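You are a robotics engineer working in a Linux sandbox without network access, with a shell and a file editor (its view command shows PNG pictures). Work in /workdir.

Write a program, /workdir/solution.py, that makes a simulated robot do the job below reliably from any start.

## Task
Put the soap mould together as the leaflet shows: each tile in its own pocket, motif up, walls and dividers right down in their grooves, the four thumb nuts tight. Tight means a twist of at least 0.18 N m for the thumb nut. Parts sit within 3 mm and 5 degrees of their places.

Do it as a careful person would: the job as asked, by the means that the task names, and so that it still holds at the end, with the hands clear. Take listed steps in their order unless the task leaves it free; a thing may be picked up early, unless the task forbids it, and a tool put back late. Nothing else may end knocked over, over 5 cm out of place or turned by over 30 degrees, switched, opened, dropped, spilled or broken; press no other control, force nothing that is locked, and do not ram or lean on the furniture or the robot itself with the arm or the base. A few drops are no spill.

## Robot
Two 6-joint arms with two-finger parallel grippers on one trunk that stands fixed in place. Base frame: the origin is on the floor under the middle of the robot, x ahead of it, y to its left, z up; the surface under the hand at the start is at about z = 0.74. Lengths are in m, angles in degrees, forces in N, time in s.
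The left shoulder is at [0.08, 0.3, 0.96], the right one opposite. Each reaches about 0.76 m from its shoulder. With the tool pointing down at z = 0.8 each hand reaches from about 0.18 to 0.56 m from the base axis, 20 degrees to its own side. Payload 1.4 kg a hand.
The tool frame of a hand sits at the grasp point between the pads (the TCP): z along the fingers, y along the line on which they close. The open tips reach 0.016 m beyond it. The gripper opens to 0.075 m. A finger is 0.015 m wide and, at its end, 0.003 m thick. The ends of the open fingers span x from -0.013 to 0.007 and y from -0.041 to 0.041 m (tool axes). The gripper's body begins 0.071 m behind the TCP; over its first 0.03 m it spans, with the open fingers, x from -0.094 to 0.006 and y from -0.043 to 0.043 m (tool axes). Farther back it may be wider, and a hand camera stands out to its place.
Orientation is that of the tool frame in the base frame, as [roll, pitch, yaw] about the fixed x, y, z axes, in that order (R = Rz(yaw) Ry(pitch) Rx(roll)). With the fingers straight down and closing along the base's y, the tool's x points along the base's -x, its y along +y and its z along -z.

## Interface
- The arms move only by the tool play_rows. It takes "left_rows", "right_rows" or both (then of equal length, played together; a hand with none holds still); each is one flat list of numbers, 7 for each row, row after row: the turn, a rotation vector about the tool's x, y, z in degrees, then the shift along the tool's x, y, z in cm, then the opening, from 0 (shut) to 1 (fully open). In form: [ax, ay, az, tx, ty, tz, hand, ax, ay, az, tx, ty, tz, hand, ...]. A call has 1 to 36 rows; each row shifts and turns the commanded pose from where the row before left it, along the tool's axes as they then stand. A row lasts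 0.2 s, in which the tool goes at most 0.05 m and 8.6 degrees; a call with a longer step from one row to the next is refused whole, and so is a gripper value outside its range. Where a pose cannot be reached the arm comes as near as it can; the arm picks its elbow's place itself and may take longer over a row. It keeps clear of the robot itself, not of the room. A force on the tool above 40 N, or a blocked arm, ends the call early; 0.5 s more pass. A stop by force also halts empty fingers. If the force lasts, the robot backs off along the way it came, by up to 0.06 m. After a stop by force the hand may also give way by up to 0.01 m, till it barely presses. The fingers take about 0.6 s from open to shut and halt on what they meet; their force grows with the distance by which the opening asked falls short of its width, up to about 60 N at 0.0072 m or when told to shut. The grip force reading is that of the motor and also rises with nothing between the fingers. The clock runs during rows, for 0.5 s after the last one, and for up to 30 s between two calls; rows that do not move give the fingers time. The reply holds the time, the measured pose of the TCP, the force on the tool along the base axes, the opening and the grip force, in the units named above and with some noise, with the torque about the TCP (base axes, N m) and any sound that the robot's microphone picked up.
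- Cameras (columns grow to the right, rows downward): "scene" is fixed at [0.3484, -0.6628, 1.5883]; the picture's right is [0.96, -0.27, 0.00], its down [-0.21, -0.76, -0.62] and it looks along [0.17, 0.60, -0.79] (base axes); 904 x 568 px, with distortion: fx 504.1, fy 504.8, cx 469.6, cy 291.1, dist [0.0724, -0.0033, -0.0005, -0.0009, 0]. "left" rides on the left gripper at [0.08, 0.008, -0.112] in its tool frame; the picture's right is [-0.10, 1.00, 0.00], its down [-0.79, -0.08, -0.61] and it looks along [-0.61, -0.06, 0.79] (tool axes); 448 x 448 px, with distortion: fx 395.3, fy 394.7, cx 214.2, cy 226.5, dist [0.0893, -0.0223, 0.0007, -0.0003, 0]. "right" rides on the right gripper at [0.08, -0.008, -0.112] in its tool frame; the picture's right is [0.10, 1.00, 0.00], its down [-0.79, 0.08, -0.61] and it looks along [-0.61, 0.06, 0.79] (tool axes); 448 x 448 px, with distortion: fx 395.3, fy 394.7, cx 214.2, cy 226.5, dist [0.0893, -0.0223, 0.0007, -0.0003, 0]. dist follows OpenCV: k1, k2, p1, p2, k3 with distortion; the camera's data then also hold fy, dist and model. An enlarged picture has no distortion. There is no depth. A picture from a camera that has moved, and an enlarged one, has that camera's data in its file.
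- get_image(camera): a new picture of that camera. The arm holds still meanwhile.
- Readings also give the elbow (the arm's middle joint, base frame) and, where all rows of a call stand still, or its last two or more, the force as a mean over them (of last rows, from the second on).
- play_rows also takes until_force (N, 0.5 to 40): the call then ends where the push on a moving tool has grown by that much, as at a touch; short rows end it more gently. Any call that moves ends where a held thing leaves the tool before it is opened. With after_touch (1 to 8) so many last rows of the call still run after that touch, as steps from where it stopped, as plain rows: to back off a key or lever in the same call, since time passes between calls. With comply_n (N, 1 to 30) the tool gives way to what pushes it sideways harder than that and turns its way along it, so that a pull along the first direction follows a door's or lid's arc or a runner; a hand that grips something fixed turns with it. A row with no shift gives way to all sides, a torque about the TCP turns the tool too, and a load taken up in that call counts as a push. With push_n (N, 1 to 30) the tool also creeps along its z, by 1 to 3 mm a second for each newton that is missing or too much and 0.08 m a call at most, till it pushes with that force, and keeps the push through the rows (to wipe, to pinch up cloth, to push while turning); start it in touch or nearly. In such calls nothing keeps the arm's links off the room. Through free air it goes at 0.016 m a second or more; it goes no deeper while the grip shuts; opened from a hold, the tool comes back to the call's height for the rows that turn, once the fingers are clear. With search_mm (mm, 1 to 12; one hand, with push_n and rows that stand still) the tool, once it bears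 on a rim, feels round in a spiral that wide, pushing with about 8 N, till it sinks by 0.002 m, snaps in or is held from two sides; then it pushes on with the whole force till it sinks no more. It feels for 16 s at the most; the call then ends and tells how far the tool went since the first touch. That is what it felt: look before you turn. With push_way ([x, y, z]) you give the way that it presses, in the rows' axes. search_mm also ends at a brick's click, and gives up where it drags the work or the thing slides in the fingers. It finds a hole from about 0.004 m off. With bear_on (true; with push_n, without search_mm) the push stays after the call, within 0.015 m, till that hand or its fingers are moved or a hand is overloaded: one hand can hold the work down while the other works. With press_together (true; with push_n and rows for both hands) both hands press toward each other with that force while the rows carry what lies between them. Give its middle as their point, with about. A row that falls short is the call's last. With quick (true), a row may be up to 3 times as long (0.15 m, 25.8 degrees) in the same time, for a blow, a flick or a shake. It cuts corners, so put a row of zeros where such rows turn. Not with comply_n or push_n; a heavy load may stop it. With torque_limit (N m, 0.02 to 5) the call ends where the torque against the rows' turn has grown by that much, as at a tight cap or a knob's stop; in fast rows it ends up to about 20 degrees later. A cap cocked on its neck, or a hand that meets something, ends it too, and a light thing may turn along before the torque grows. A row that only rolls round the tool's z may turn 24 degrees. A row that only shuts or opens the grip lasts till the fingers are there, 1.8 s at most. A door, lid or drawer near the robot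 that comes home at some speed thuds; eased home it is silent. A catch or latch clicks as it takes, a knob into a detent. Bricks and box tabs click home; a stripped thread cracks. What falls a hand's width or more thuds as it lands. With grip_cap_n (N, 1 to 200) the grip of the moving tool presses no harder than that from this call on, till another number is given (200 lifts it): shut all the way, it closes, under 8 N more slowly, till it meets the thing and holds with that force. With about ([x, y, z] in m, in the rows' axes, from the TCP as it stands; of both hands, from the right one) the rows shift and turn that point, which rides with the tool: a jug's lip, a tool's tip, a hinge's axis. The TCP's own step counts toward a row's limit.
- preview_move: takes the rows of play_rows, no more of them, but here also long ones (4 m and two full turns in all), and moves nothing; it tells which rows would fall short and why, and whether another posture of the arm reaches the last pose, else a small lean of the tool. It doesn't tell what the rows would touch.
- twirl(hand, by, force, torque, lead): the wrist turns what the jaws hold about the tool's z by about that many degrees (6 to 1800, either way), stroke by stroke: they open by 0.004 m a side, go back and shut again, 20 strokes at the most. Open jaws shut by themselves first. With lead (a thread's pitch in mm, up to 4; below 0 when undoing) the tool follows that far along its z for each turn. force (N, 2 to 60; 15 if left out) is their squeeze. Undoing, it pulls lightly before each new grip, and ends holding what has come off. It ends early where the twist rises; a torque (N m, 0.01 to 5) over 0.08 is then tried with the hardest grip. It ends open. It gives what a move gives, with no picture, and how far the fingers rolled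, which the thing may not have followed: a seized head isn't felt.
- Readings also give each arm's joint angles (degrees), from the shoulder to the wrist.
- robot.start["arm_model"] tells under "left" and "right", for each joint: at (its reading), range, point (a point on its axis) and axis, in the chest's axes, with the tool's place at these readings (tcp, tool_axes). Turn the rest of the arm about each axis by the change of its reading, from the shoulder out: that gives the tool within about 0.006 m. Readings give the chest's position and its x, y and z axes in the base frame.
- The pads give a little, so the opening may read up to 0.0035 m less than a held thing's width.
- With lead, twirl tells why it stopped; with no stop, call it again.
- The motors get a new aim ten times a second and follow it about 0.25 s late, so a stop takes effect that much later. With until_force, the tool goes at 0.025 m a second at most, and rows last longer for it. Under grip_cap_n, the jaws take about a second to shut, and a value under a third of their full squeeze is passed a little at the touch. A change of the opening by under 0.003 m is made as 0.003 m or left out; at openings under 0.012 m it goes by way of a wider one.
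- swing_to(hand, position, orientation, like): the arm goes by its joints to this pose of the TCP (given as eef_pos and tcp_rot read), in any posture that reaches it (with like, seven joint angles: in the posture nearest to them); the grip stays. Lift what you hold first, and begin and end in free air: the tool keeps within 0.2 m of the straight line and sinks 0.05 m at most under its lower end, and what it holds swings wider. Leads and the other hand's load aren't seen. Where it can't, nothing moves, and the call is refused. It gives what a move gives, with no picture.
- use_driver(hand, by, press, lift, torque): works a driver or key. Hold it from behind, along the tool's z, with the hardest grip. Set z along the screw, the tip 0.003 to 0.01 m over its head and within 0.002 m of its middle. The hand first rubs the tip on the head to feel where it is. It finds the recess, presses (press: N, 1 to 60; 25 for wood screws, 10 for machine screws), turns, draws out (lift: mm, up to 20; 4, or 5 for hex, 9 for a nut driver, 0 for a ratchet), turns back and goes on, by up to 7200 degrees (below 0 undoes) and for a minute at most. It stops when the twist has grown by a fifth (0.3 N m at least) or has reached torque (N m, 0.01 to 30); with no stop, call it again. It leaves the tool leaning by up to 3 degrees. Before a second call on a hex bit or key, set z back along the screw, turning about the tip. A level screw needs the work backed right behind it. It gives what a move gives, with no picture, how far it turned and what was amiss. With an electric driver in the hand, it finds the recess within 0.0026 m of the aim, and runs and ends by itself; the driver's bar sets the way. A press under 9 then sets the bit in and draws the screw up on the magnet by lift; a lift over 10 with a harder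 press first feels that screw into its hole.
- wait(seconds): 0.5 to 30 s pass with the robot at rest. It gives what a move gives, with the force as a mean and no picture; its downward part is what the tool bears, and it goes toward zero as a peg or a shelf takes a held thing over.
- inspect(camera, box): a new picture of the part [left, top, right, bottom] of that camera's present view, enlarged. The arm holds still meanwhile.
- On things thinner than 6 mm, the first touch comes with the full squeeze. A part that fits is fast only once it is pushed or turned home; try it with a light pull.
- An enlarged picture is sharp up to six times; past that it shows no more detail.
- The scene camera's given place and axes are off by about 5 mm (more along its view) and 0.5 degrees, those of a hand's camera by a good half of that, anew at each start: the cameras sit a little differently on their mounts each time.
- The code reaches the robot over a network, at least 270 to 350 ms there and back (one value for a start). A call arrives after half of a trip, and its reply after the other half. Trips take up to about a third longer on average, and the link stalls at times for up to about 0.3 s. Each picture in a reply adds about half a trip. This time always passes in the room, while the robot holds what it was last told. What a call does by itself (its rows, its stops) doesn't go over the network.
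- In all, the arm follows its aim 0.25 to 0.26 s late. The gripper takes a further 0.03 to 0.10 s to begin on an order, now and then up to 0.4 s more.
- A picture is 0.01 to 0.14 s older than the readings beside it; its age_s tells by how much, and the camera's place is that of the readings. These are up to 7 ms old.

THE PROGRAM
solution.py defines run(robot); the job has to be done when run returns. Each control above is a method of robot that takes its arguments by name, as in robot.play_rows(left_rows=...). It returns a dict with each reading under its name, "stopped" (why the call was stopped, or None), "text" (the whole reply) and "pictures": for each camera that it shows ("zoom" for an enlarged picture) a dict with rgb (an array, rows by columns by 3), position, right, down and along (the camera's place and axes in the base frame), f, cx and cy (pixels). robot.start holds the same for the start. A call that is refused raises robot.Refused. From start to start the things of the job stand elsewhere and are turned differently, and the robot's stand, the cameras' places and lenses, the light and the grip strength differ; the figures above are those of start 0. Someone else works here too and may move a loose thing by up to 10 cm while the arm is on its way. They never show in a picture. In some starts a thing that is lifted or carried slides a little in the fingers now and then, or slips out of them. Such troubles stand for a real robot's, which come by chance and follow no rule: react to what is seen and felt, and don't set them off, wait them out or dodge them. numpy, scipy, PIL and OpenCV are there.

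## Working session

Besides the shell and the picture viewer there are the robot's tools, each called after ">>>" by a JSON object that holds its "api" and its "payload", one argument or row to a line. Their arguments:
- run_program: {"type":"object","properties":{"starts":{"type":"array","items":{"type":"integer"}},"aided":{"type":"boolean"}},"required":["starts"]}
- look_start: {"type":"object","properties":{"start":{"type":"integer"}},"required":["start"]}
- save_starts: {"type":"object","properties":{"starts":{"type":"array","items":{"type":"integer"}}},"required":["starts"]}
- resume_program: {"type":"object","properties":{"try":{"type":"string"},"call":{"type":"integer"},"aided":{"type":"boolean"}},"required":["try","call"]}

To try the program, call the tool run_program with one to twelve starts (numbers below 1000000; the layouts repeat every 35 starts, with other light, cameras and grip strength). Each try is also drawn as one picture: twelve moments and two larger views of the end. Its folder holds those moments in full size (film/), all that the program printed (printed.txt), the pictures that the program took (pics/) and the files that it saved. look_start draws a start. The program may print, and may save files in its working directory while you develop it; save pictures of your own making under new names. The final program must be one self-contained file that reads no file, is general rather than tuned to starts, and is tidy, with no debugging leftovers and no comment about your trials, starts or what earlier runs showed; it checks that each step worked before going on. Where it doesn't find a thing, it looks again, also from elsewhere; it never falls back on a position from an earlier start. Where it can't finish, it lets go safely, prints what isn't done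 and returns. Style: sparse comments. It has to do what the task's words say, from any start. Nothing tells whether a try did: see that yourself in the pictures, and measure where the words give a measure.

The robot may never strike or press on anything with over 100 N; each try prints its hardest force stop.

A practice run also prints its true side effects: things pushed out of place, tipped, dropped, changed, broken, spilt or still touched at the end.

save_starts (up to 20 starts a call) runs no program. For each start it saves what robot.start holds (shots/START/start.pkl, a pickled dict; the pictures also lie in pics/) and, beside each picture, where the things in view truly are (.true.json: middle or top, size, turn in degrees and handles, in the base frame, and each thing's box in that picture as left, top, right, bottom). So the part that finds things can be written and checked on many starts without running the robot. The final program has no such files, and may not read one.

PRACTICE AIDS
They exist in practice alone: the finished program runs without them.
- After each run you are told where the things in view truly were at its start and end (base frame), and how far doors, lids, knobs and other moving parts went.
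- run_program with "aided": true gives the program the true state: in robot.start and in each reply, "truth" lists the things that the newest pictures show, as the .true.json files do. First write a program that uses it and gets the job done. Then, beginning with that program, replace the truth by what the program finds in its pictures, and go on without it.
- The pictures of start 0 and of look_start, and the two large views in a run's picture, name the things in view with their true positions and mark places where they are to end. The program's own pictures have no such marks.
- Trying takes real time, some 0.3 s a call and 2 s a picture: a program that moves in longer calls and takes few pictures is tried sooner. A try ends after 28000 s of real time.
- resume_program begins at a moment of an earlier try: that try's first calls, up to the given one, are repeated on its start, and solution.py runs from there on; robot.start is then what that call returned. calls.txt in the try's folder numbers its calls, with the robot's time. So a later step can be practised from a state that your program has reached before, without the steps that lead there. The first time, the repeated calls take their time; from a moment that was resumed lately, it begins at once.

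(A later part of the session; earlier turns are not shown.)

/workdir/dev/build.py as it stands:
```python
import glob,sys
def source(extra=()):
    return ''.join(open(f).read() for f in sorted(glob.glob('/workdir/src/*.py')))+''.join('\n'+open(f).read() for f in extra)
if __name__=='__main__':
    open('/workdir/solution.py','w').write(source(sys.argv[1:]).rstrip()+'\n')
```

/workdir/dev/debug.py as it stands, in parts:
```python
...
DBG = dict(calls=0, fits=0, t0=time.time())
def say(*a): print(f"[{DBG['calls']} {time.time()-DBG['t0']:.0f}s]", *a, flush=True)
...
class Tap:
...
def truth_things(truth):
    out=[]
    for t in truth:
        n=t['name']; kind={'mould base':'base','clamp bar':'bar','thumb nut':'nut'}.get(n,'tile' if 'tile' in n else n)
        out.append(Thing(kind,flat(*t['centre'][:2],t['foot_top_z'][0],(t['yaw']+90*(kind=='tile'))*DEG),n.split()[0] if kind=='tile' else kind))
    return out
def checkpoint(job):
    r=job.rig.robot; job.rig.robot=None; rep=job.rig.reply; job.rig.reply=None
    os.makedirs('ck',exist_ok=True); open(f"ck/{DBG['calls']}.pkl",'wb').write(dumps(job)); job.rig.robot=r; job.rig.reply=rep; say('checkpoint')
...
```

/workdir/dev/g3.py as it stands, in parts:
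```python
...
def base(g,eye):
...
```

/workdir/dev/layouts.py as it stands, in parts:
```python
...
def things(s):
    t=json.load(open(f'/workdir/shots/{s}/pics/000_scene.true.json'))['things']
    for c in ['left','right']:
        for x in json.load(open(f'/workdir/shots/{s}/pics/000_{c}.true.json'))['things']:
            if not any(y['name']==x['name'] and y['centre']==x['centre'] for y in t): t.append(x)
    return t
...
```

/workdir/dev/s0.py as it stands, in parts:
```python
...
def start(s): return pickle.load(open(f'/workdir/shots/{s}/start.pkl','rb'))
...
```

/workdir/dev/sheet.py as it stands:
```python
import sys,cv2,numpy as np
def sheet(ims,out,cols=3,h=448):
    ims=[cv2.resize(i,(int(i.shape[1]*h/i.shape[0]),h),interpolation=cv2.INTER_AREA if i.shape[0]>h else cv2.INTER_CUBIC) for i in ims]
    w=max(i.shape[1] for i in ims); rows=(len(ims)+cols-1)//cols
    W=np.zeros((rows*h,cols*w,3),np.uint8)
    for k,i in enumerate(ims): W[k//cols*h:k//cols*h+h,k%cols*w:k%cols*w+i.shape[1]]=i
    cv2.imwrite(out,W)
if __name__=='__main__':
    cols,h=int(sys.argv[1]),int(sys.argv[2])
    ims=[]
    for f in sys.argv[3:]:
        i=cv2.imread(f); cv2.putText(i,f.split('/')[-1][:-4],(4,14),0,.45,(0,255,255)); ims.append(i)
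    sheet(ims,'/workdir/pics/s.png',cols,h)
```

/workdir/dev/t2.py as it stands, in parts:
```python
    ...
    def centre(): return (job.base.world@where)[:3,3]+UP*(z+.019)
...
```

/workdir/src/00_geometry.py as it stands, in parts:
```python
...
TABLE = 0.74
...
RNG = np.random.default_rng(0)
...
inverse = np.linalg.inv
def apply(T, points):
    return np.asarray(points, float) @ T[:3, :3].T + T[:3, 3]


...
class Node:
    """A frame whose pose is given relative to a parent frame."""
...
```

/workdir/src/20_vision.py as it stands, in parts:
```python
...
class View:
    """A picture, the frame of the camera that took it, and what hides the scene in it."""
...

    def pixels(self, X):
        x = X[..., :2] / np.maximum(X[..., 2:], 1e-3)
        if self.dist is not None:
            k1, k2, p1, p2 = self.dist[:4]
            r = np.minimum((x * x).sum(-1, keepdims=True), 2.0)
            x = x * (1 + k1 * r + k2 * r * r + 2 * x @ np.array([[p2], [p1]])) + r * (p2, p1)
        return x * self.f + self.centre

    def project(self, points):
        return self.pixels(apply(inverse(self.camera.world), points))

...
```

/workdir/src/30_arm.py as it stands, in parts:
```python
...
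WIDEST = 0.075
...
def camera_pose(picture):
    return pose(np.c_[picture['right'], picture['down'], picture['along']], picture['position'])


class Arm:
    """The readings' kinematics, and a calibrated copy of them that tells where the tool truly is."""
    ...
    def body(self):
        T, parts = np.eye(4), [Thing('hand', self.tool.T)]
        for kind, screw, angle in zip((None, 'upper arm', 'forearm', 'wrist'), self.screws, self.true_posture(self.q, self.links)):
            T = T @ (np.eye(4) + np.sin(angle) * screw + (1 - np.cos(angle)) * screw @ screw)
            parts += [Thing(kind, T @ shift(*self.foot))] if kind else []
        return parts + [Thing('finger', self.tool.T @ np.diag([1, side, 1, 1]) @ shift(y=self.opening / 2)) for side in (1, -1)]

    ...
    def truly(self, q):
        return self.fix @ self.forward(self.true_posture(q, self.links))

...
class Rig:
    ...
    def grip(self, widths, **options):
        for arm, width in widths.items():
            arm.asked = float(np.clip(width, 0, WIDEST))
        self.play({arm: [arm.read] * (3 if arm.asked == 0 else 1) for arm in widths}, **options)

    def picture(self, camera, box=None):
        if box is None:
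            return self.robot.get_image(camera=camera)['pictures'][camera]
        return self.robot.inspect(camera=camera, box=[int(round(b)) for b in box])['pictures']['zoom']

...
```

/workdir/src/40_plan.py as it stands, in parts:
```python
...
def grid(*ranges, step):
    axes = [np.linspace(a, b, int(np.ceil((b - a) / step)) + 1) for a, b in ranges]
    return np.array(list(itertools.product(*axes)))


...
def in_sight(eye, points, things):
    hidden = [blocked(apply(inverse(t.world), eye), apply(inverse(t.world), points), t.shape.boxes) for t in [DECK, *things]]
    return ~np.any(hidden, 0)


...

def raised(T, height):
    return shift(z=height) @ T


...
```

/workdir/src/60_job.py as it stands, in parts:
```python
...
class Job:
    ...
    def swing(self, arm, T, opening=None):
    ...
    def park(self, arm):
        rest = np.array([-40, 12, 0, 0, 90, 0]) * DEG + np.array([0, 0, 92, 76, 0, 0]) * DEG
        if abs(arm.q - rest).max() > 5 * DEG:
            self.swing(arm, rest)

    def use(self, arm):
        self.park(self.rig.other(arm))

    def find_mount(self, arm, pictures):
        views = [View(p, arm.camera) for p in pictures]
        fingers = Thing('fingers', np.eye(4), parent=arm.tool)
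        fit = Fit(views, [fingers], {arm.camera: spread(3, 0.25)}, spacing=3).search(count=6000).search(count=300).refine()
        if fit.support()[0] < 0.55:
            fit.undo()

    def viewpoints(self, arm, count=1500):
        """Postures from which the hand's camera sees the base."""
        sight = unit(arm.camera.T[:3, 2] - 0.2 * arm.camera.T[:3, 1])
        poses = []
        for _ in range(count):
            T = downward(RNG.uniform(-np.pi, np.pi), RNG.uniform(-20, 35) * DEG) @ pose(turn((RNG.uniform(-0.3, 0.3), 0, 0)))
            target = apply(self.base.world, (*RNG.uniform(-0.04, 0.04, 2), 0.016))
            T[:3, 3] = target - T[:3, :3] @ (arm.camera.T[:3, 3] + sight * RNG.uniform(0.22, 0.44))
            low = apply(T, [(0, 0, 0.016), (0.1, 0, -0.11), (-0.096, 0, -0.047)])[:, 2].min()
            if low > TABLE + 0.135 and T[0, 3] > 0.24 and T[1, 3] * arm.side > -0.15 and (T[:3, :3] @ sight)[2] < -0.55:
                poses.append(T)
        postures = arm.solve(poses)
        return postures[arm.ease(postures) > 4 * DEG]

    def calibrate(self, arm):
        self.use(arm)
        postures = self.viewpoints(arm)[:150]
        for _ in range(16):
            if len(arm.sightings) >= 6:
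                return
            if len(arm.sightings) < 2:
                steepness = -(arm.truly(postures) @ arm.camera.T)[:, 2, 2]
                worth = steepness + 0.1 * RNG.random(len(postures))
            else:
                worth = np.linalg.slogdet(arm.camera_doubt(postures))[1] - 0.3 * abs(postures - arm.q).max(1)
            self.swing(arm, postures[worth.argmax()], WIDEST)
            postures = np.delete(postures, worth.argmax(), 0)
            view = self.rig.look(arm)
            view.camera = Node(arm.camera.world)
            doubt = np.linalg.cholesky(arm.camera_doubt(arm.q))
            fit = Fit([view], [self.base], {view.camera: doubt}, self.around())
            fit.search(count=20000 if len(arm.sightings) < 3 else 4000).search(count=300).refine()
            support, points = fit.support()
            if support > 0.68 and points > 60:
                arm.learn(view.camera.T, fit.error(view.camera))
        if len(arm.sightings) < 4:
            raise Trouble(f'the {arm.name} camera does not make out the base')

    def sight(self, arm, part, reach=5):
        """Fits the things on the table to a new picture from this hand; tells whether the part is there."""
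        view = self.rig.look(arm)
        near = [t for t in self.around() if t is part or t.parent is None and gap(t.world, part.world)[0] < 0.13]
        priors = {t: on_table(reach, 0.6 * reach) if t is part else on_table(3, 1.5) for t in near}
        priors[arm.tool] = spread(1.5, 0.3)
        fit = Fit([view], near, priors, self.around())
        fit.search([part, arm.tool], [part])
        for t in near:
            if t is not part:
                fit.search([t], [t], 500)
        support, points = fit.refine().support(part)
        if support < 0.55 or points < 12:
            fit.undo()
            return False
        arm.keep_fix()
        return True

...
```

View /workdir/start0/pics/000_scene.png

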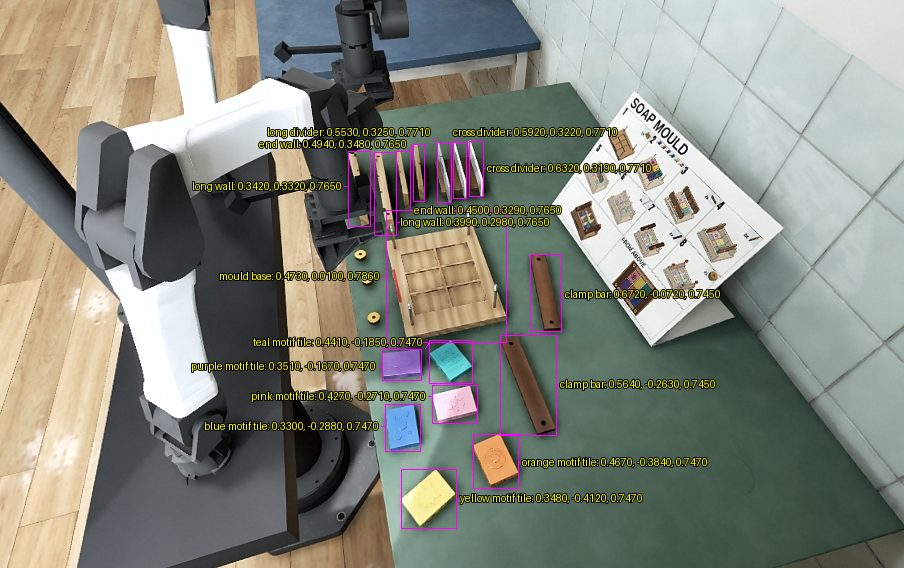

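View /workdir/pics/layouts.png

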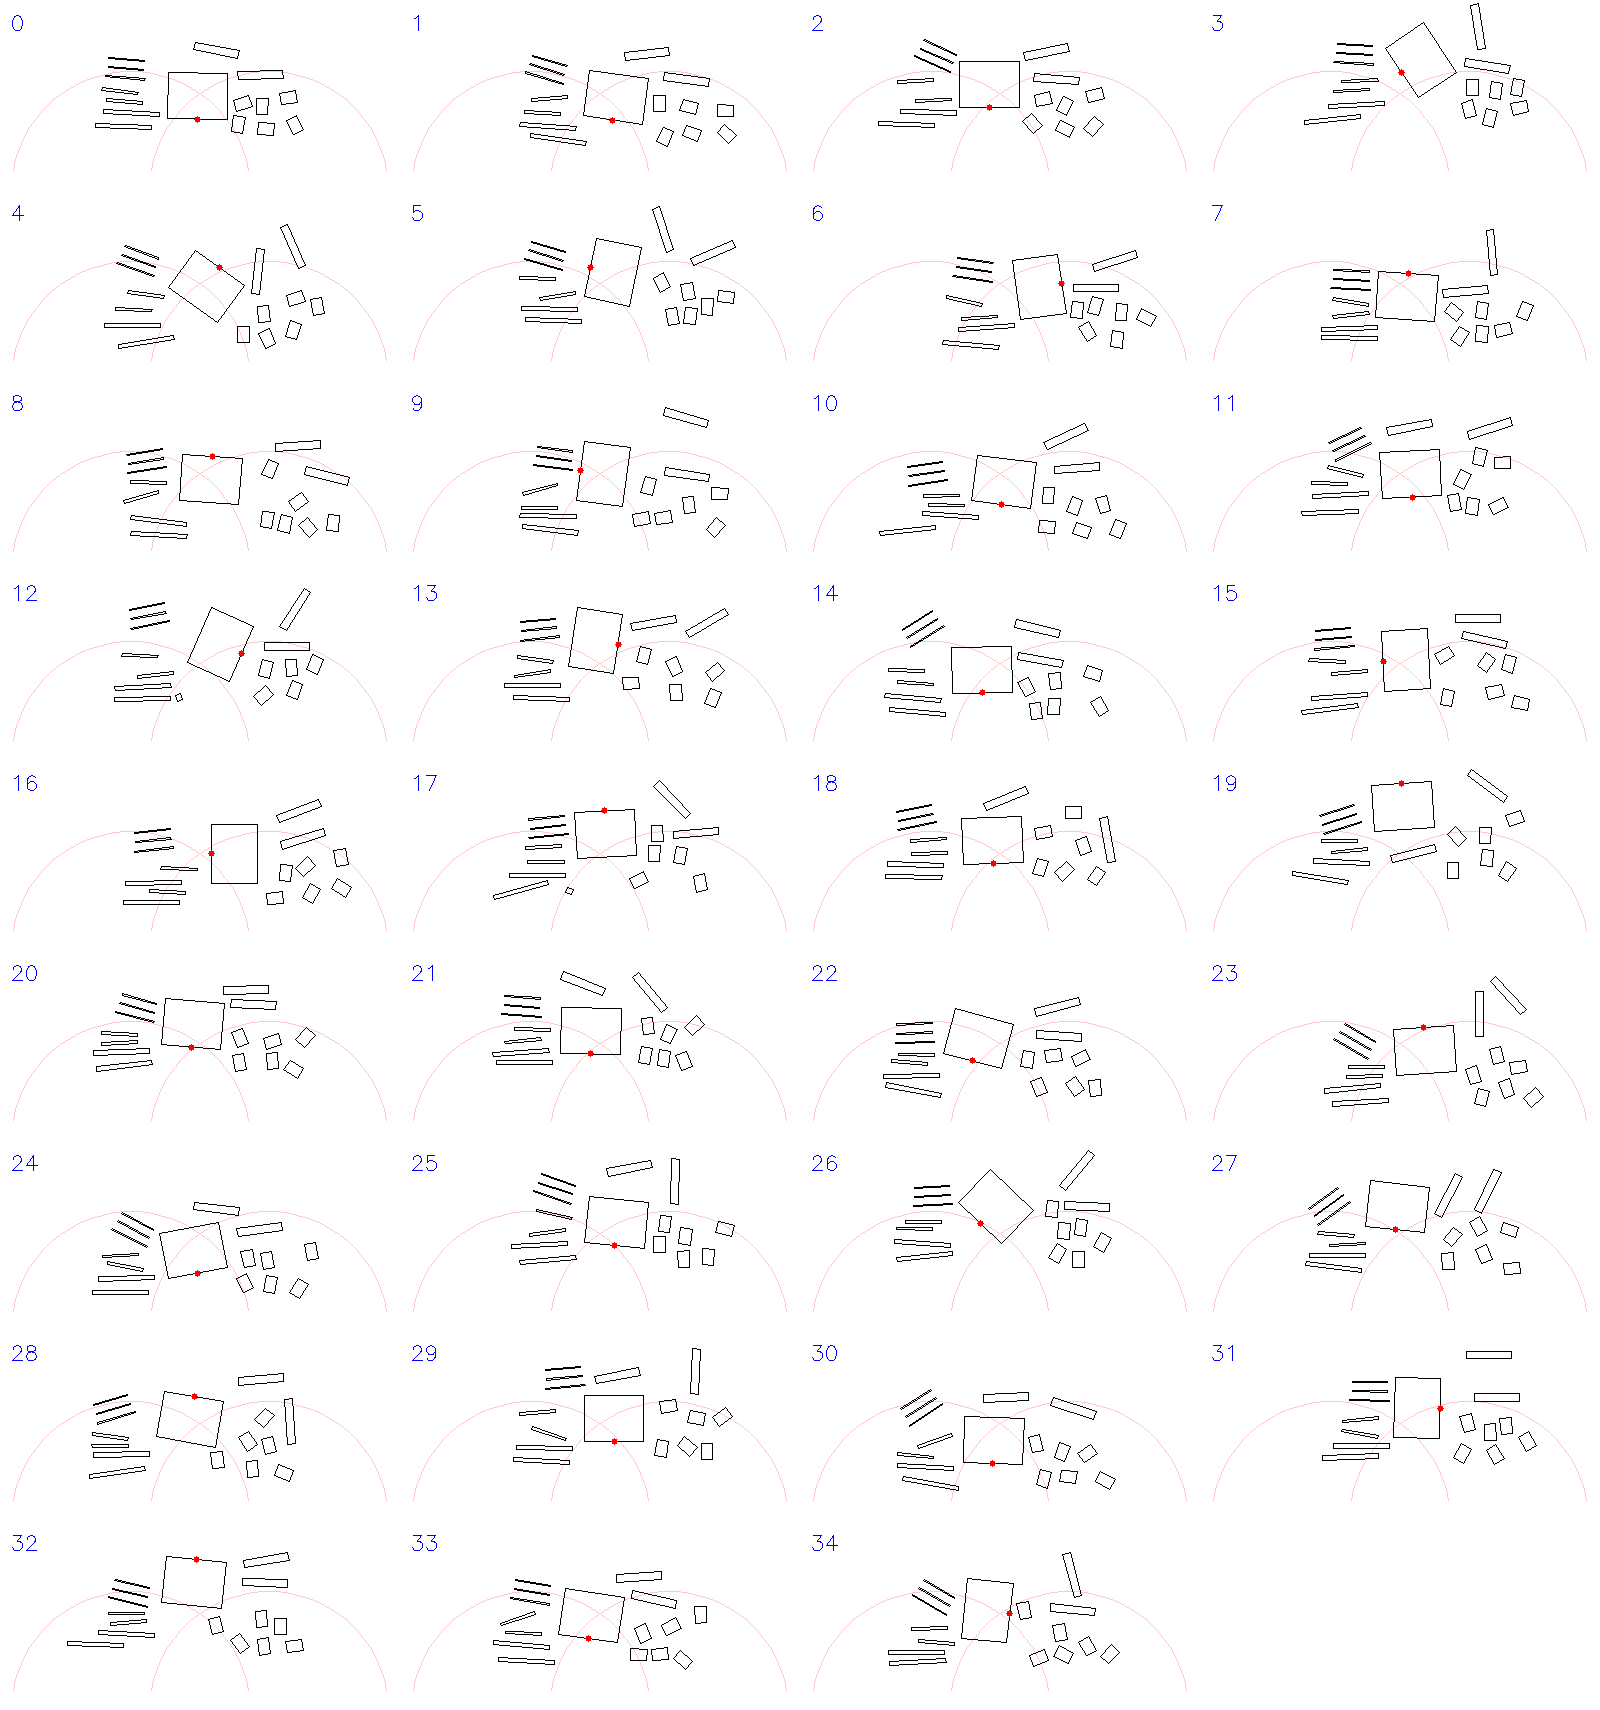

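```bash
cd /workdir && cat dev/layouts.py; sed -n '/^def nut_at/,$p' runs/025_start7/solution.py; ls shots/0 shots/0/pics; cat shots/0/pics/*scene.true.json | head -c 1500
```

```text
import json,pickle,numpy as np,cv2
def things(s):
    t=json.load(open(f'/workdir/shots/{s}/pics/000_scene.true.json'))['things']
    for c in ['left','right']:
        for x in json.load(open(f'/workdir/shots/{s}/pics/000_{c}.true.json'))['things']:
            if not any(y['name']==x['name'] and y['centre']==x['centre'] for y in t): t.append(x)
    return t
if __name__=='__main__':
    S=230
    W=np.full((9*190,4*400,3),255,np.uint8)
    for s in range(35):
        ox,oy=(s%4)*400,(s//4)*190
        def P(p): return (int(ox+200-p[1]*S),int(oy+205-p[0]*S))
        for sg in (1,-1):
            pts=[P((0.06+0.52*np.cos(a),sg*0.3+0.52*np.sin(a))) for a in np.linspace(-1.4,1.4,30)]
            cv2.polylines(W,[np.array(pts)],False,(200,200,255))
        for x in things(s):
            a=np.radians(x['yaw']);R=np.array([[np.cos(a),-np.sin(a)],[np.sin(a),np.cos(a)]])
            c=np.array([[1,1],[1,-1],[-1,-1],[-1,1]])*np.array(x['size'][:2])/2@R.T+x['centre'][:2]
            cv2.polylines(W,[np.array([P(p) for p in c])],True,(0,0,0))
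            if x['name']=='mould base': cv2.circle(W,P(R@[0,-0.1]+x['centre'][:2]),3,(0,0,255),-1)
        cv2.putText(W,str(s),(ox+10,oy+30),0,0.7,(255,0,0))
    cv2.imwrite('/workdir/pics/layouts.png',W)
    st={}
    for s in range(35):
        for x in things(s):
            c=x['centre']; st.setdefault(x['name'],[]).append([c[0],c[1],np.hypot(c[0]-.06,c[1]-.3),np.hypot(c[0]-.06,c[1]+.3),x['yaw']%180])
    for k,v in st.items():
        v=np.array(v); print(k,len(v),v.min(0).round(2),v.max(0).round(2))
def nut_at(job,where,part): return (tw(inverse(job.base.world@where)@part.world)).round(1)
def tau(rig,arm):
    F=np.array(rig.reply[arm.name+'_ft_force']); M=np.array(rig.reply[arm.name+'_moment']); r=arm.read[:3,0]*.044
    return 'Mz %.2f tau6 %.2f'%(M[2],(M+np.cross(r,F))[2]),F
def run(robot):
    robot=Tap(robot); job=resume(robot); rig=job.rig; arm=rig.right
    arms,part,where=job.info
    job.press(arm,[arm.tool.T]*6,3); job.watch(arms,part,.5); say('pressed',nut_at(job,where,part))
    job.park(rig.left)
    DBG['quiet']=('watch',)
    def span(p):
        yaws=np.arctan2(*(p-arm.foot)[1::-1])+np.arange(150,-150,-2)*DEG
        ok=arm.ease(arm.solve([downward(a,0,p) for a in yaws]))>3*DEG
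        runs=[list(g) for k,g in itertools.groupby(range(len(ok)),lambda i:ok[i]) if k]
        r=max(runs,key=len); return yaws[r[0]],yaws[r[-1]]
    z=nut_at(job,where,part)[2]*MM
    def centre(): return (job.base.world@where)[:3,3]+UP*(z+.019)
    hi,lo=span(centre()); say('span',hi/DEG,lo/DEG)
    for i in range(14):
        a=lo+wrap(np.arctan2(-arm.tool.T[1,0],-arm.tool.T[0,0])-lo-2)+2
        arm.asked=0; n=int((a-lo)/(13*DEG))+1
        path=[arm.read]+rig.reachable(arm,[downward(y,0,centre()-UP*(a-y)/6283) for y in np.linspace(a,lo,n+1)[1:]])
        st=rig.play({arm:path},quick=True,grip_cap_n=12,torque_limit=.3)
        t=tau(rig,arm); w=arm.opening; off=(arm.tool.T[:3,3]-centre())*1e3; b=lo+wrap(np.arctan2(-arm.tool.T[1,0],-arm.tool.T[0,0])-lo-2)+2
        if i==0: arm.held=None; part.attach(job.base); job.placed.append(part); part.T=raised(where,z)
        arm.asked=.042; n=int((hi-b)/(22*DEG))+1
        rig.play({arm:[arm.read]+rig.reachable(arm,[downward(y,0,centre()) for y in np.linspace(b,hi,n+1)[1:]])},quick=True)
        B=job.base.T.copy(); mould=[job.base]+job.placed
        fit=Fit([rig.look(arm)],mould,{part:spread((0,0,1),0),job.base:on_table(2,.7),arm.tool:spread(.7,.15)},job.things,spacing=3)
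        DBG['quiet']=('run',); fit.search([job.base,arm.tool],mould,2000).search([part],[part],100).refine(); arm.keep_fix()
        z=nut_at(job,where,part)[2]*MM
        say(i,'turned %.0f'%((a-b)/DEG),*t,'w %.1f'%(w*1e3),'off',off.round(1),'z %.2f'%(z*1e3),'%.2f/%d'%fit.support(part),'base',tw(inverse(B)@job.base.T)[[0,1,5]].round(1),rig.reply['t'])
        checkpoint(job)
        if st: break
    print(' '*2100+'.')
shots/0:
pics
start.pkl

shots/0/pics:
000_left.json
000_left.png
000_left.true.json
000_right.json
000_right.png
000_right.true.json
000_scene.json
000_scene.png
000_scene.true.json
{"time_s": 0.0, "things": [{"name": "mould base", "centre": [0.473, 0.01, 0.786], "size": [0.26, 0.2, 0.091], "yaw": -91.0, "tilt": 0, "foot_top_z": [0.74, 0.831], "box": [386, 210, 506, 342]}, {"name": "pink motif tile", "centre": [0.427, -0.271, 0.747], "size": [0.05, 0.07, 0.014], "yaw": -91.0, "tilt": 0, "foot_top_z": [0.74, 0.754], "box": [432, 385, 477, 423]}, {"name": "yellow motif tile", "centre": [0.348, -0.412, 0.747], "size": [0.05, 0.07, 0.014], "yaw": 116.0, "tilt": 0, "foot_top_z": [0.74, 0.754], "box": [401, 469, 456, 528]}, {"name": "teal motif tile", "centre": [0.441, -0.185, 0.747], "size": [0.05, 0.07, 0.014], "yaw": 20.0, "tilt": 0, "foot_top_z": [0.74, 0.754], "box": [429, 340, 472, 383]}, {"name": "purple motif tile", "centre": [0.351, -0.167, 0.747], "size": [0.05, 0.07, 0.014], "yaw": -99.0, "tilt": 0, "foot_top_z": [0.74, 0.754], "box": [382, 349, 421, 380]}, {"name": "orange motif tile", "centre": [0.467, -0.384, 0.747], "size": [0.05, 0.07, 0.014], "yaw": -172.0, "tilt": 0, "foot_top_z": [0.74, 0.754], "box": [473, 434, 518, 488]}, {"name": "blue motif tile", "centre": [0.33, -0.288, 0.747], "size": [0.05, 0.07, 0.014], "yaw": -3.0, "tilt": 0, "foot_top_z":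 [0.74, 0.754], "box": [385, 404, 420, 451]}, {"name": "long wall", "centre": [0.342, 0.332, 0.765], "size": [0.244, 0.018, 0.05], "yaw": -92.0, "tilt": 0, "foot_top_z": [0.74, 0.79], "box": [348, 151, 370, 226]}, {"name": "end wall", "centre": [0.45, 0.329, 0.765], "size": [0.157, 0.012, 0.05], "
```

```bash
cd /workdir && for r in 014_start14 014_start30; do echo == $r; grep -n -B7 -A3 "STOPPED" runs/$r/printed.txt | cut -c1-230 | head -50; ls runs/$r; done; grep -l "left the tool" runs/*/printed.txt; sed -n 1,8p runs/014_start14/calls.txt
```

```text
== 014_start14
12-[22 31s]  fit calibrate 0.86/366  [ 0.1  1.1 -1.4 -0.3 -0.3 -0.3]
13-[24 34s]  fit calibrate 0.84/388  [-1.2  0.6 -0.3  0.2  0.1  0. ]
14-[26 36s]  fit calibrate 0.95/351  [ 0.1  1.  -0.9 -0.1 -0.1  0.1]
15-[27 38s] checkpoint
16-[27 38s] PLAN yellow cost 2.7 grasp [-15.1    0.    23.67] tilt 30 open 0.068 0.0s
17-[29 41s]  fit sight 0.92/109 yellow 0.92/109 [-0.7 -2.1  0.   0.   0.   0.1] [-0.3  0.2 -0.3  0.   0.1 -0. ]
18-[31 42s]  fit sight 0.91/111 yellow 0.91/111 [-1.  -0.2  0.   0.   0.  -0.2] [-0.7  0.1 -0.  -0.  -0.2 -0. ]
19:[38 48s] STOPPED play_rows stopped in row 4 (right hand): the held thing left the tool; the commanded pose is now the measured one
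20-[38 48s] TROUBLE stopped in row 4 (right hand): the held thing left the tool; the commanded pose is now the measured one
calls.txt
ck
film
film.png
fits
pics
printed.txt
solution.py
== 014_start30
62-[146 180s]  fit sight_held 0.82/528 blue 0.77/102 [-0.2 -0.1  0.2  0.   0.1  0. ]|base 0.88/251 [ 0.2  0.1  0.   0.   0.  -0. ] [ 0.1  0.   0.5  0.   0.1 -0. ]
63-[151 186s]   play right 7 pos [370.42 -29.33 776.95] off [-0.38 -0.24 -8.29] [0.2 0.  0.1] F [0.5, 0.0, 3.4] w 49.2
64-[151 186s]    insert blue stuck 0 left -1.9 [-0.4 -0.3 -1.9  0.2  0.1  0. ]
65-[153 187s] checkpoint
66-[153 187s] PLAN long wall cost 2.3 grasp [ 4.6  -0.   45.79] tilt -20 open 0.036000000000000004 0.1s
67-[156 192s]  fit sight 0.89/402 long wall 0.98/110 [-2.   1.3  0.   0.   0.  -0.3]|end wall 0.77/125 [-1.5 -0.2  0.   0.   0.   0.2]|long wall 0.90/143 [-1.3  1.   0.   0.   0.  -0.3] [ 0.7  0.5 -1.7 -0.   0.3 -0. ]
68-[158 194s]  fit sight 0.87/396 long wall 0.97/104 [-0.1  0.3  0.   0.   0.  -0. ]|end wall 0.77/120 [ 0.5 -0.2  0.   0.   0.  -0.2]|long wall 0.88/151 [-0.6  0.1  0.   0.   0.  -0.1] [-0.   0.1 -0.8 -0.1  0.   0. ]
69:[165 202s] STOPPED play_rows stopped in row 5 (left hand): the held thing left the tool; the commanded pose is now the measured one
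70-[165 202s] TROUBLE stopped in row 5 (left hand): the held thing left the tool; the commanded pose is now the measured one
calls.txt
ck
film
film.png
fits
pics
printed.txt
solution.py
runs/014_start14/printed.txt
runs/014_start30/printed.txt
1 2.3 s play_rows
2 7.3 s play_rows
3 7.7 s get_image
4 9.5 s play_rows
5 10.0 s get_image
6 15.0 s play_rows
7 15.4 s get_image
8 18.0 s play_rows
```

```bash
cd /workdir && ls runs/01[0-2]*; grep -n -i "rack" runs/01[0-2]*/solution.py | head -20
```

```text
runs/010_start12:
calls.txt
film
film.png
log.pkl
pics
printed.txt
solution.py

runs/011_start0:
calls.txt
film
film.png
log.pkl
pics
printed.txt
solution.py

runs/011_start11:
calls.txt
film
film.png
log.pkl
pics
printed.txt
solution.py

runs/012_start0:
calls.txt
ck
film
film.png
fits
pics
printed.txt
solution.py
runs/012_start0/solution.py:239:def rack_shape():
runs/012_start0/solution.py:274:    'rack': rack_shape(),
runs/012_start0/solution.py:1185:    D=[t for t in job.things if 'divider' in t.kind]; T=D[0].T.copy(); T[:3,3]=np.mean([d.T[:3,3] for d in D],0)-(0,0,.006); job.things.append(Thing('rack',T))
```

```bash
cd /workdir; for r in runs/01[01]*/solution.py; do echo $r; sed -n '/^def run/,$p' $r | head -60; done | cut -c1-220 | head -120; tail -5 runs/014_start14/calls.txt; tail -5 runs/014_start30/calls.txt
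```

```text
runs/010_start12/solution.py
def run(robot):
    b=Bot(robot)
    def rep(h,tag): print(tag,h,b.T(h)[:3,3],b.last[h+'_ft_force'],b.last[h+'_opening'],b.last[h+'_finger_force'],b.last['stopped'])
    T={t['name']:t for t in robot.start['truth']}
    base=T['mould base']; a=np.radians(base['yaw']); R=rv([0,0,a])
    studs=[np.array(base['centre'])+R@[x,y,0] for x in(-.104,.104) for y in(-.0835,.0835)]
    s=min(studs,key=lambda p:np.hypot(p[0]-.06,p[1]+.3)); print(s)
    jgo(b,'left',down(0,0,(.35,.33,.98)))
    jgo(b,'right',down(30,5,(s[0],s[1],.90)))
    b.pic('right',None,'above')
    b.go('right',down(30,5,(s[0],s[1],.795)))
    b.grip('right',0); b.grip('right',0); rep('right','grip')
    for k in range(1,7):
        b.go('right',down(30,5,(s[0]-.015*k,s[1]+.025*k,.795)),n=1); rep('right','pull')
    b.pic('right',None,'pulled')
    b.grip('right',1); b.grip('right',1)
    p=b.T('right')[:3,3]
    b.go('right',down(30,5,(p[0],p[1],.9)),n=1)
    jgo(b,'right',down(0,0,(.3,-.3,.95)))
    d=min([t for t in robot.start['truth'] if 'divider' in t['name']],key=lambda t:t['centre'][0]); x,y=d['centre'][:2]; print(d)
    yaw=d['yaw']%180
    def G(x,z):
        B=down(yaw,0,(x,y,z)); B[:3,:3]=rv([0,-np.radians(22),0])@B[:3,:3]; return B
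    jgo(b,'left',G(x-.03,.9))
    b.grip('left',.5); b.grip('left',.5)
    b.go('left',G(x,.83))
    b.go('left',G(x,.788))
    b.pic('left',None,'at')
    for k in range(1,8):
        b.go('left',G(x-.014*k,.788),n=1); rep('left','pull')
    b.pic('left',None,'pulled')
    b.go('left',G(x-.09,.788),n=1)
    b.go('left',G(x-.09,.88),n=1)
    b.pic('scene',None,'end')
    b.save()
runs/011_start0/solution.py
def run(robot):
    b=Bot(robot); rng=np.random.default_rng(0); out=[]
    h='right'
    C=[b.T(h)]
    def play(Ts,tag):
        rows=[]
        for T in Ts:
            D=inv(C[0])@T; rows+=[*np.degrees(lg(D[:3,:3])),*(D[:3,3]*100),1]; C[0]=T
        r=b.call('play_rows',right_rows=[float(x) for x in rows])
        out.append(dict(tag=tag,cmd=C[0],got=b.T(h),q=b.q(h),f=r['right_ft_force'],t=r['t']))
    q0=ik(h,C[0]); q1=ik(h,down(40,0,(.40,-.03,.88)))
    play([fk(h,q0+(q1-q0)*i/12) for i in range(1,13)],'go')
    for i in range(3): play([C[0]],'still')
    for sg,n in((1,10),(-1,16),(1,8)):
        for i in range(n):
            q1=q1+sg*np.radians([.05,.05,.05,.1,.1,.1]); play([fk(h,q1)],'ramp')
    for i in range(24):
        q1=q1+np.radians(rng.normal(size=6))*[.05,.2,.8][i%3]; play([fk(h,q1)],'rand')
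    for i in range(14):
        q1=q1+np.radians(rng.normal(size=6))*.3
        play([fk(h,q1+np.radians(a)*np.array([1,-1,1,2,2,2])) for a in (.5,.5,-.4,-.4,.3,.3,-.2,-.2,.12,.12,-.06,-.06,0)],'dither')
    pickle.dump(out,open('log.pkl','wb'))
runs/011_start11/solution.py
def run(robot):
    b=Bot(robot); rng=np.random.default_rng(0); out=[]
    h='right'
    C=[b.T(h)]
    def play(Ts,tag):
        rows=[]
        for T in Ts:
            D=inv(C[0])@T; rows+=[*np.degrees(lg(D[:3,:3])),*(D[:3,3]*100),1]; C[0]=T
        r=b.call('play_rows',right_rows=[float(x) for x in rows])
        out.append(dict(tag=tag,cmd=C[0],got=b.T(h),q=b.q(h),f=r['right_ft_force'],t=r['t']))
    q0=ik(h,C[0]); q1=ik(h,down(40,0,(.40,-.03,.88)))
    play([fk(h,q0+(q1-q0)*i/12) for i in range(1,13)],'go')
    for i in range(3): play([C[0]],'still')
    for sg,n in((1,10),(-1,16),(1,8)):
        for i in range(n):
            q1=q1+sg*np.radians([.05,.05,.05,.1,.1,.1]); play([fk(h,q1)],'ramp')
    for i in range(24):
        q1=q1+np.radians(rng.normal(size=6))*[.05,.2,.8][i%3]; play([fk(h,q1)],'rand')
    for i in range(14):
        q1=q1+np.radians(rng.normal(size=6))*.3
        play([fk(h,q1+np.radians(a)*np.array([1,-1,1,2,2,2])) for a in (.5,.5,-.4,-.4,.3,.3,-.2,-.2,.12,.12,-.06,-.06,0)],'dither')
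    pickle.dump(out,open('log.pkl','wb'))
34 76.5 s play_rows
35 77.6 s play_rows
36 79.3 s play_rows
37 80.9 s play_rows
38 83.3 s play_rows
161 290.8 s play_rows
162 291.9 s play_rows
163 293.7 s play_rows
164 295.1 s play_rows
165 297.2 s play_rows
```

```bash
cd /workdir && ls runs/014_start30/film runs/014_start14/film; python dev/sheet.py 2 400 $(ls runs/014_start14/film/* | tail -2) $(ls runs/014_start30/film/* | tail -2)
```

```text
runs/014_start14/film:
00_0s.png
01_7s.png
02_15s.png
03_26s.png
04_38s.png
05_46s.png
06_51s.png
07_57s.png
08_67s.png
09_78s.png
10_83s.png
11_84s.png

runs/014_start30/film:
00_0s.png
01_21s.png
02_48s.png
03_69s.png
04_88s.png
05_107s.png
06_128s.png
07_153s.png
08_180s.png
09_222s.png
10_263s.png
11_297s.png
```

View /workdir/pics/s.png

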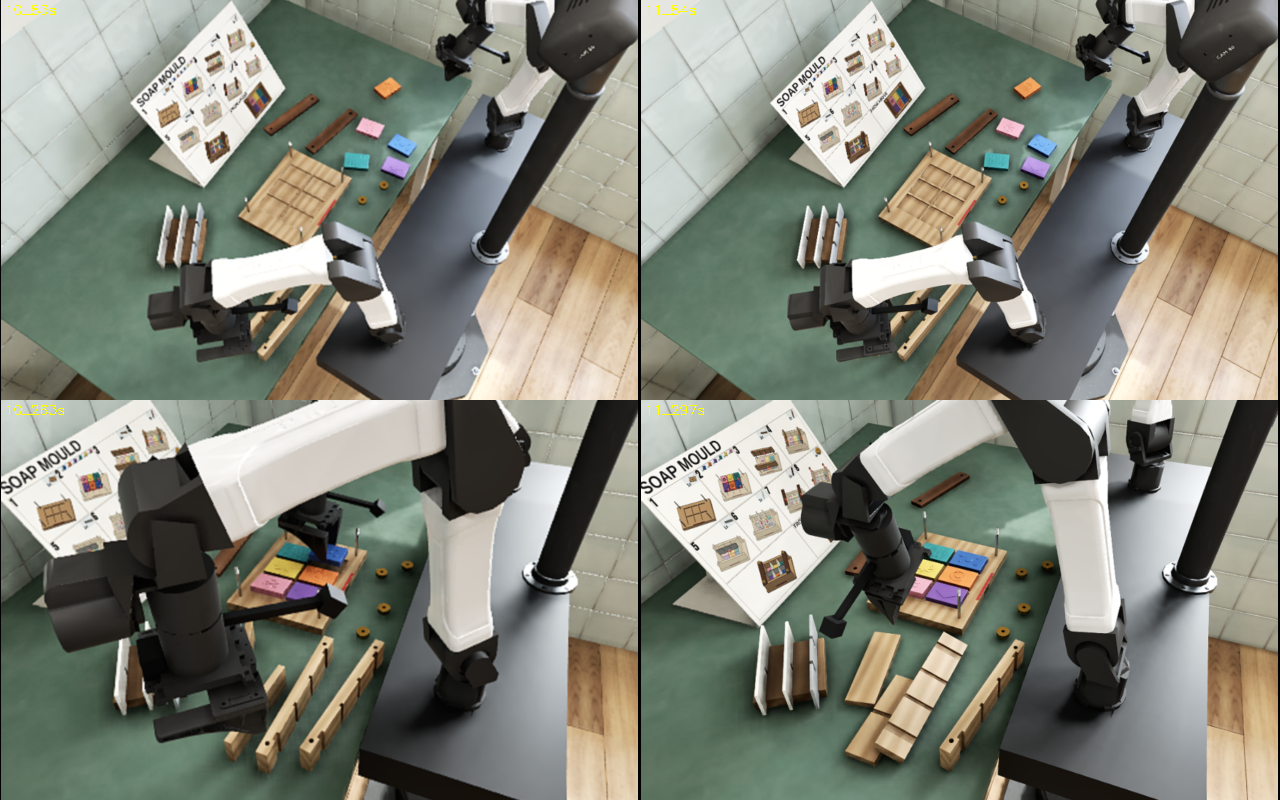

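```bash
cd /workdir
python - <<'E'
import sys; sys.path.insert(0,'dev')
from sheet import *
ims=[]
for s in range(0,35):
    i=cv2.imread(f'shots/{s}/pics/000_scene.png'); cv2.putText(i,str(s),(10,70),0,2.5,(0,0,255),6); ims.append(i)
sheet(ims,'pics/s.png',6,165)
print(hasattr(cv2,'createLineSegmentDetector'),cv2.__version__)
E
```

```text
True 4.12.0
```

View /workdir/pics/s.png

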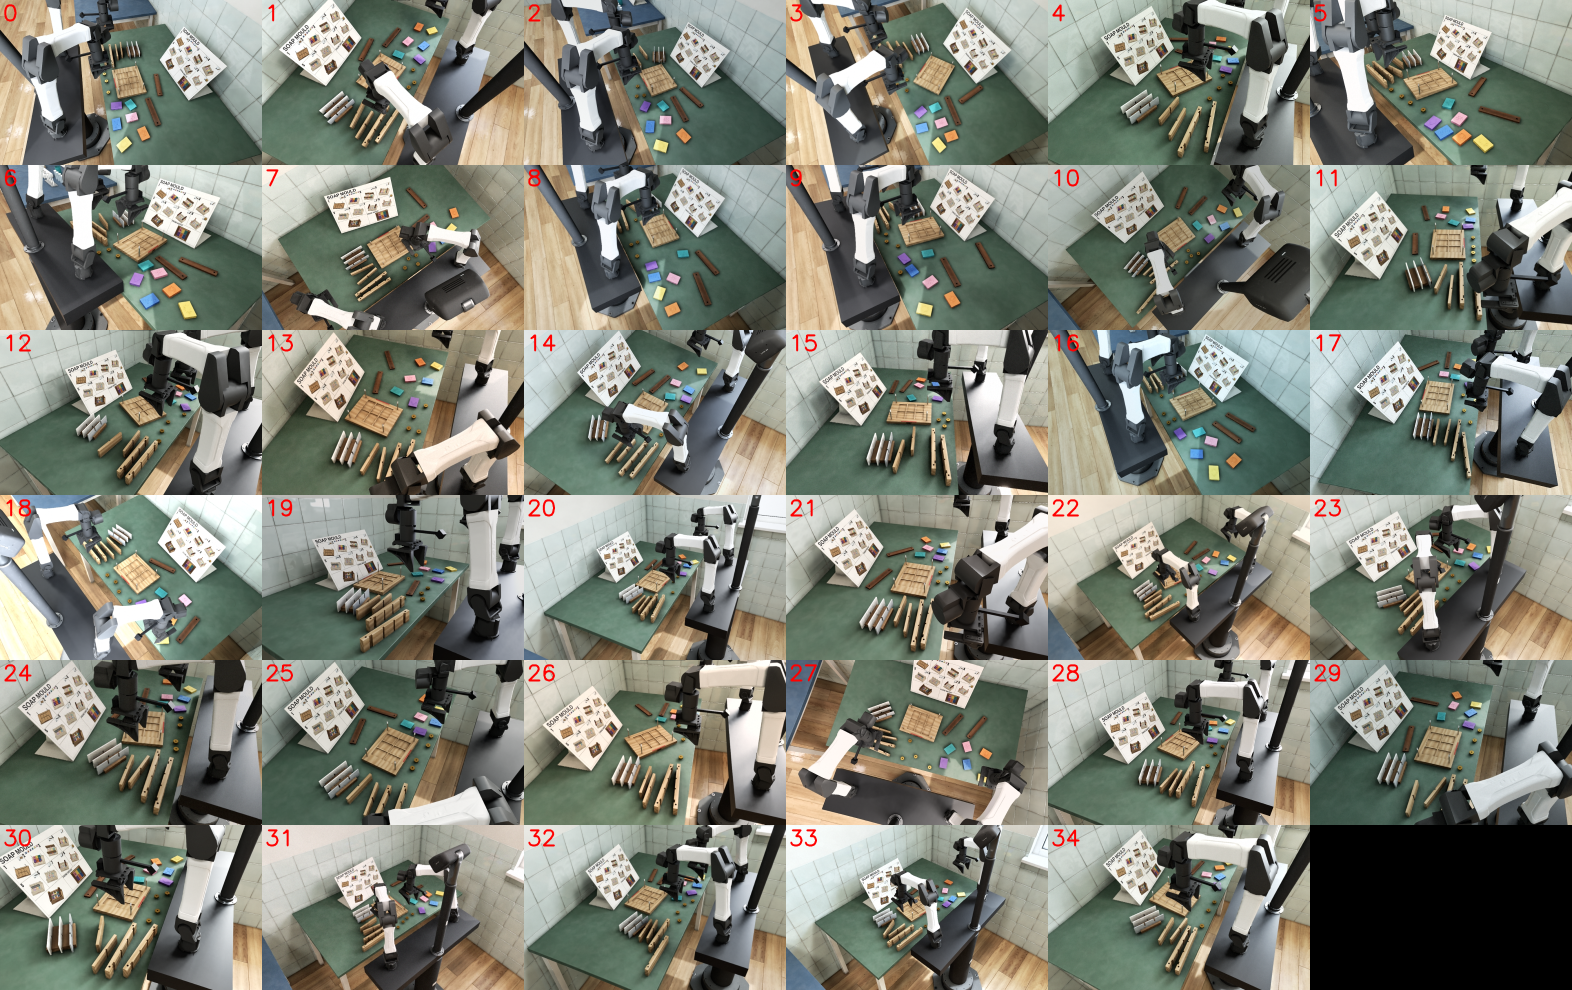

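```bash
cd /workdir && python - <<'E'
import re
p='src/60_job.py'; s=open(p).read()
a=s.index("    def viewpoints(self, arm"); b=s.index("    def calibrate")
s=s[:a]+s[b:]
s=s.replace("postures = self.viewpoints(arm)[:150]","postures = overlooks(arm, apply(self.base.world, grid((-0.04, 0.04), (-0.04, 0.04), (0.02, 0.02), step=0.02)), (0.22, 0.44))[:150]")
s=s.replace("""    def sight(self""","""    def scan(self, arm, wanted, count):
        \"\"\"Pictures from this hand of the cells that are most wanted; lowers the want for those seen.\"\"\"
        postures = overlooks(arm, CELLS[wanted > 0.3 * wanted.max()], (0.25, 0.5))[:500]
        seen, views = coverage(arm.truly(postures) @ arm.camera.T), []
        for _ in range(count if len(postures) else 0):
            gain = seen @ wanted / (1 + 0.1 * abs(postures - arm.q).max(1))
            if gain.max() < 8:
                break
            self.use(arm)
            self.swing(arm, postures[gain.argmax()], WIDEST)
            views.append(self.rig.look(arm).frozen())
            wanted *= 1 - 0.7 * seen[gain.argmax()]
        return views

    def sight(self""")
open(p,'w').write(s)
p='src/40_plan.py'; s=open(p).read()
s=s.replace("""def raised(T""","""def overlooks(arm, targets, distances):
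    \"\"\"Postures for looking at any of the targets from well above everything.\"\"\"
    postures = viewpoints(arm, RNG.choice(targets, 12000), distances, (40, 88), 12000)[0]
    poses = arm.truly(postures)
    extremes = poses @ np.array([(0, 0, 0.016, 1), (0.1, 0, -0.11, 1), (-0.096, 0, -0.047, 1), (-0.044, 0, -0.2, 1)]).T
    x, y, z = np.moveaxis(extremes[:, :3], 1, 0)
    return postures[(z.min(1) > TABLE + 0.135) & (x.max(1) < 0.64) & (abs(y * arm.side - 0.21).max(1) < 0.38) & (poses[:, 0, 3] > 0.24)]


CELLS = grid((0.2, 0.9), (-0.66, 0.66), (TABLE + 0.01,) * 2, step=0.03)
CELLS = CELLS[np.hypot(CELLS[:, 0] - 0.06, abs(CELLS[:, 1]) - 0.3) < 0.85]


def coverage(cameras):
    \"\"\"How well each hand camera's pose sees each cell of the table.\"\"\"
    rows = []
    for C in cameras:
        x, y, z = apply(inverse(C), CELLS).T
        inside = (abs(x) < 0.5 * z) & (y > -0.52 * z) & (y < 0.12 * z + 0.6 * abs(x) * (abs(x) < 0.2 * z))
        sight = C[:3, 3] - CELLS
        rows.append(np.minimum(0.4 * sight[:, 2] / (sight ** 2).sum(1), 1) * inside * in_sight(C[:3, 3], CELLS, []))
    return np.array(rows).reshape(-1, len(CELLS))


def raised(T""")
open(p,'w').write(s)
p='src/20_vision.py'; s=open(p).read()
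s=s.replace("""    def pixels(self, X):""","""    def frozen(self):
        self.camera = Node(self.camera.world)
        return self

    def pixels(self, X):""")
open(p,'w').write(s)
E
cat > dev/t4.py <<'E'
def keep(view): return dict(rgb=view.rgb,f=view.f[0],fy=view.f[1],cx=view.centre[0],cy=view.centre[1],dist=view.dist,C=view.camera.world,free=np.packbits(view.free),screens=[(t.kind,t.world) for t in view.screens[1:]])
def run(robot):
    robot=Tap(robot); job=Job(robot); rig=job.rig; out={}
    for arm in rig.arms:
        if 'pictures' in robot.start and arm.name in robot.start['pictures']: job.find_mount(arm,[robot.start['pictures'][arm.name]])
        else: rig.grip({arm:WIDEST}); job.find_mount(arm,[rig.picture(arm.name)])
    for arm in rig.arms: job.park(arm)
    pic=rig.picture('scene'); body=rig.left.body()+rig.right.body()
    v=View(pic,rig.scene,body); out['scene']=keep(v); truth=DBG['truth']
    uv=v.project(grid((.3,.8),(-.25,.25),(TABLE,TABLE),step=.5)); c=uv.mean(0); h=max(np.ptp(uv,axis=0)/v.size)*v.size/2
    c=np.clip(c,h,v.size-h); z=rig.picture('scene',np.r_[c-h,c+h]); out['zoom']=keep(View(z,Node(camera_pose(z)),body)); say('zoom',z['f'],camera_pose(z)-rig.scene.T)
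    truth=truth+[t for t in robot.start.get('truth',[]) if not any(u['centre']==t['centre'] for u in truth)]
    job.base=[t for t in truth_things(truth) if t.kind=='base'][0]; job.things=[job.base]
    wanted=np.ones(len(CELLS)); out['hand']=[]; out['cal']=[]
    look=rig.look
    def spy(arm,box=None):
        v=look(arm,box); last.append(v); truth.extend(t for t in DBG['truth'] if not any(u['centre']==t['centre'] for u in truth)); return v
    rig.look=spy
    for arm in rig.arms:
        last=[]; job.calibrate(arm); out['cal']+=[keep(v) for v in last]
        out['hand']+=[keep(v) for v in job.scan(arm,wanted,7)]; say('left over',wanted.sum(),len(out['hand']))
    out['truth']=truth; pickle.dump(out,open('log.pkl','wb')); del rig.look; job.park(rig.right); checkpoint(job); print(' '*2100+'.')
E
python dev/build.py dev/debug.py dev/t4.py && cd dev && python - <<'E'
from core import *
for n in('left','right'):
    a=Arm(n); t=time.time(); p=overlooks(a,CELLS,(.25,.5)); print(len(p),time.time()-t); p=p[:500]
    seen=coverage(a.truly(p)@a.camera.T); print(time.time()-t,len(CELLS))
    if n=='left': wanted=np.ones(len(CELLS))
    for i in range(7):
        g=seen@wanted; k=g.argmax(); print(g[k].round(1),a.truly(p[k])[:3,3],(a.truly(p[k])@a.camera.T)[:3,2]); wanted*=1-.7*seen[k]
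    print(len(overlooks(a,np.array([(.68,0,.76)]),(.22,.44))),len(overlooks(a,np.array([(.42,0,.76)]),(.22,.44))))
im=np.zeros((25,46)); 
for c,w in zip(CELLS,wanted): im[int(round((.9-c[0])/.0292)),int(round((.66-c[1])/.03))]=w
for r in im[::2]: print(''.join(str(min(int(x*10),9)) for x in r))
E
```

```text
388 0.09720563888549805
0.25347900390625 1108
135.5 [0.318 0.181 1.036] [ 0.737 -0.288 -0.612]
124.5 [0.378 0.387 1.07 ] [ 0.485 -0.138 -0.863]
122.6 [ 0.288 -0.075  0.987] [ 0.317 -0.79  -0.524]
92.7 [ 0.452 -0.111  1.065] [ 0.018 -0.434 -0.901]
86.7 [0.457 0.462 1.089] [ 0.076 -0.031 -0.997]
85.7 [ 0.328 -0.     1.022] [-0.213  0.133 -0.968]
80.3 [ 0.509 -0.031  1.035] [ 0.342 -0.084 -0.936]
215 1242
431 0.0991353988647461
0.2767984867095947 1108
78.7 [ 0.416 -0.479  1.035] [ 0.192  0.053 -0.98 ]
54.8 [ 0.534 -0.369  1.   ] [ 0.825 -0.076 -0.56 ]
54.8 [0.319 0.067 0.968] [ 0.216  0.81  -0.545]
50.3 [ 0.531 -0.086  1.027] [ 0.207  0.564 -0.799]
48.5 [ 0.248 -0.241  1.023] [ 0.09 -0.11 -0.99]
38.4 [ 0.322 -0.423  1.059] [ 0.157 -0.026 -0.987]
36.2 [ 0.62  -0.201  0.996] [ 0.347 -0.032 -0.937]
205 1210
0000000066666667700000000000424444477000000000
0999966666556665555533363222222333336667777700
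9977765555555555553322244422111223332544566770
4443333332253533222222221111111111111322223460
5333322222443332222111111132000000000011113580
4432222222441134311111100000300000000111112440
5442211111112223331111000021121122211111111440
5443111111331111222000200110111111200001111240
4444311111222101100111120000011111000000011120
4433331112222212210111113101002221000000001110
4443333112266522111333331111111122211000011150
9999833337666522214333333334111122021113333440
9999877777666532214449939999445122223133338880
```

```bash
cd /workdir && python - <<'E'
p='src/60_job.py'; s=open(p).read()
s=s.replace("""        postures = overlooks(arm, CELLS[wanted > 0.3 * wanted.max()], (0.25, 0.5))[:500]
""","""        near = np.clip(0.6 + 5 * arm.side * CELLS[:, 1], 0.1, 1)
        postures = overlooks(arm, CELLS[wanted * near > 0.3 * max(wanted * near)], (0.25, 0.5))[:500]
""").replace("gain = seen @ wanted /","gain = seen @ (wanted * near) /")
open(p,'w').write(s)
E
python dev/build.py dev/debug.py dev/t4.py
```

```text
(no output)
```

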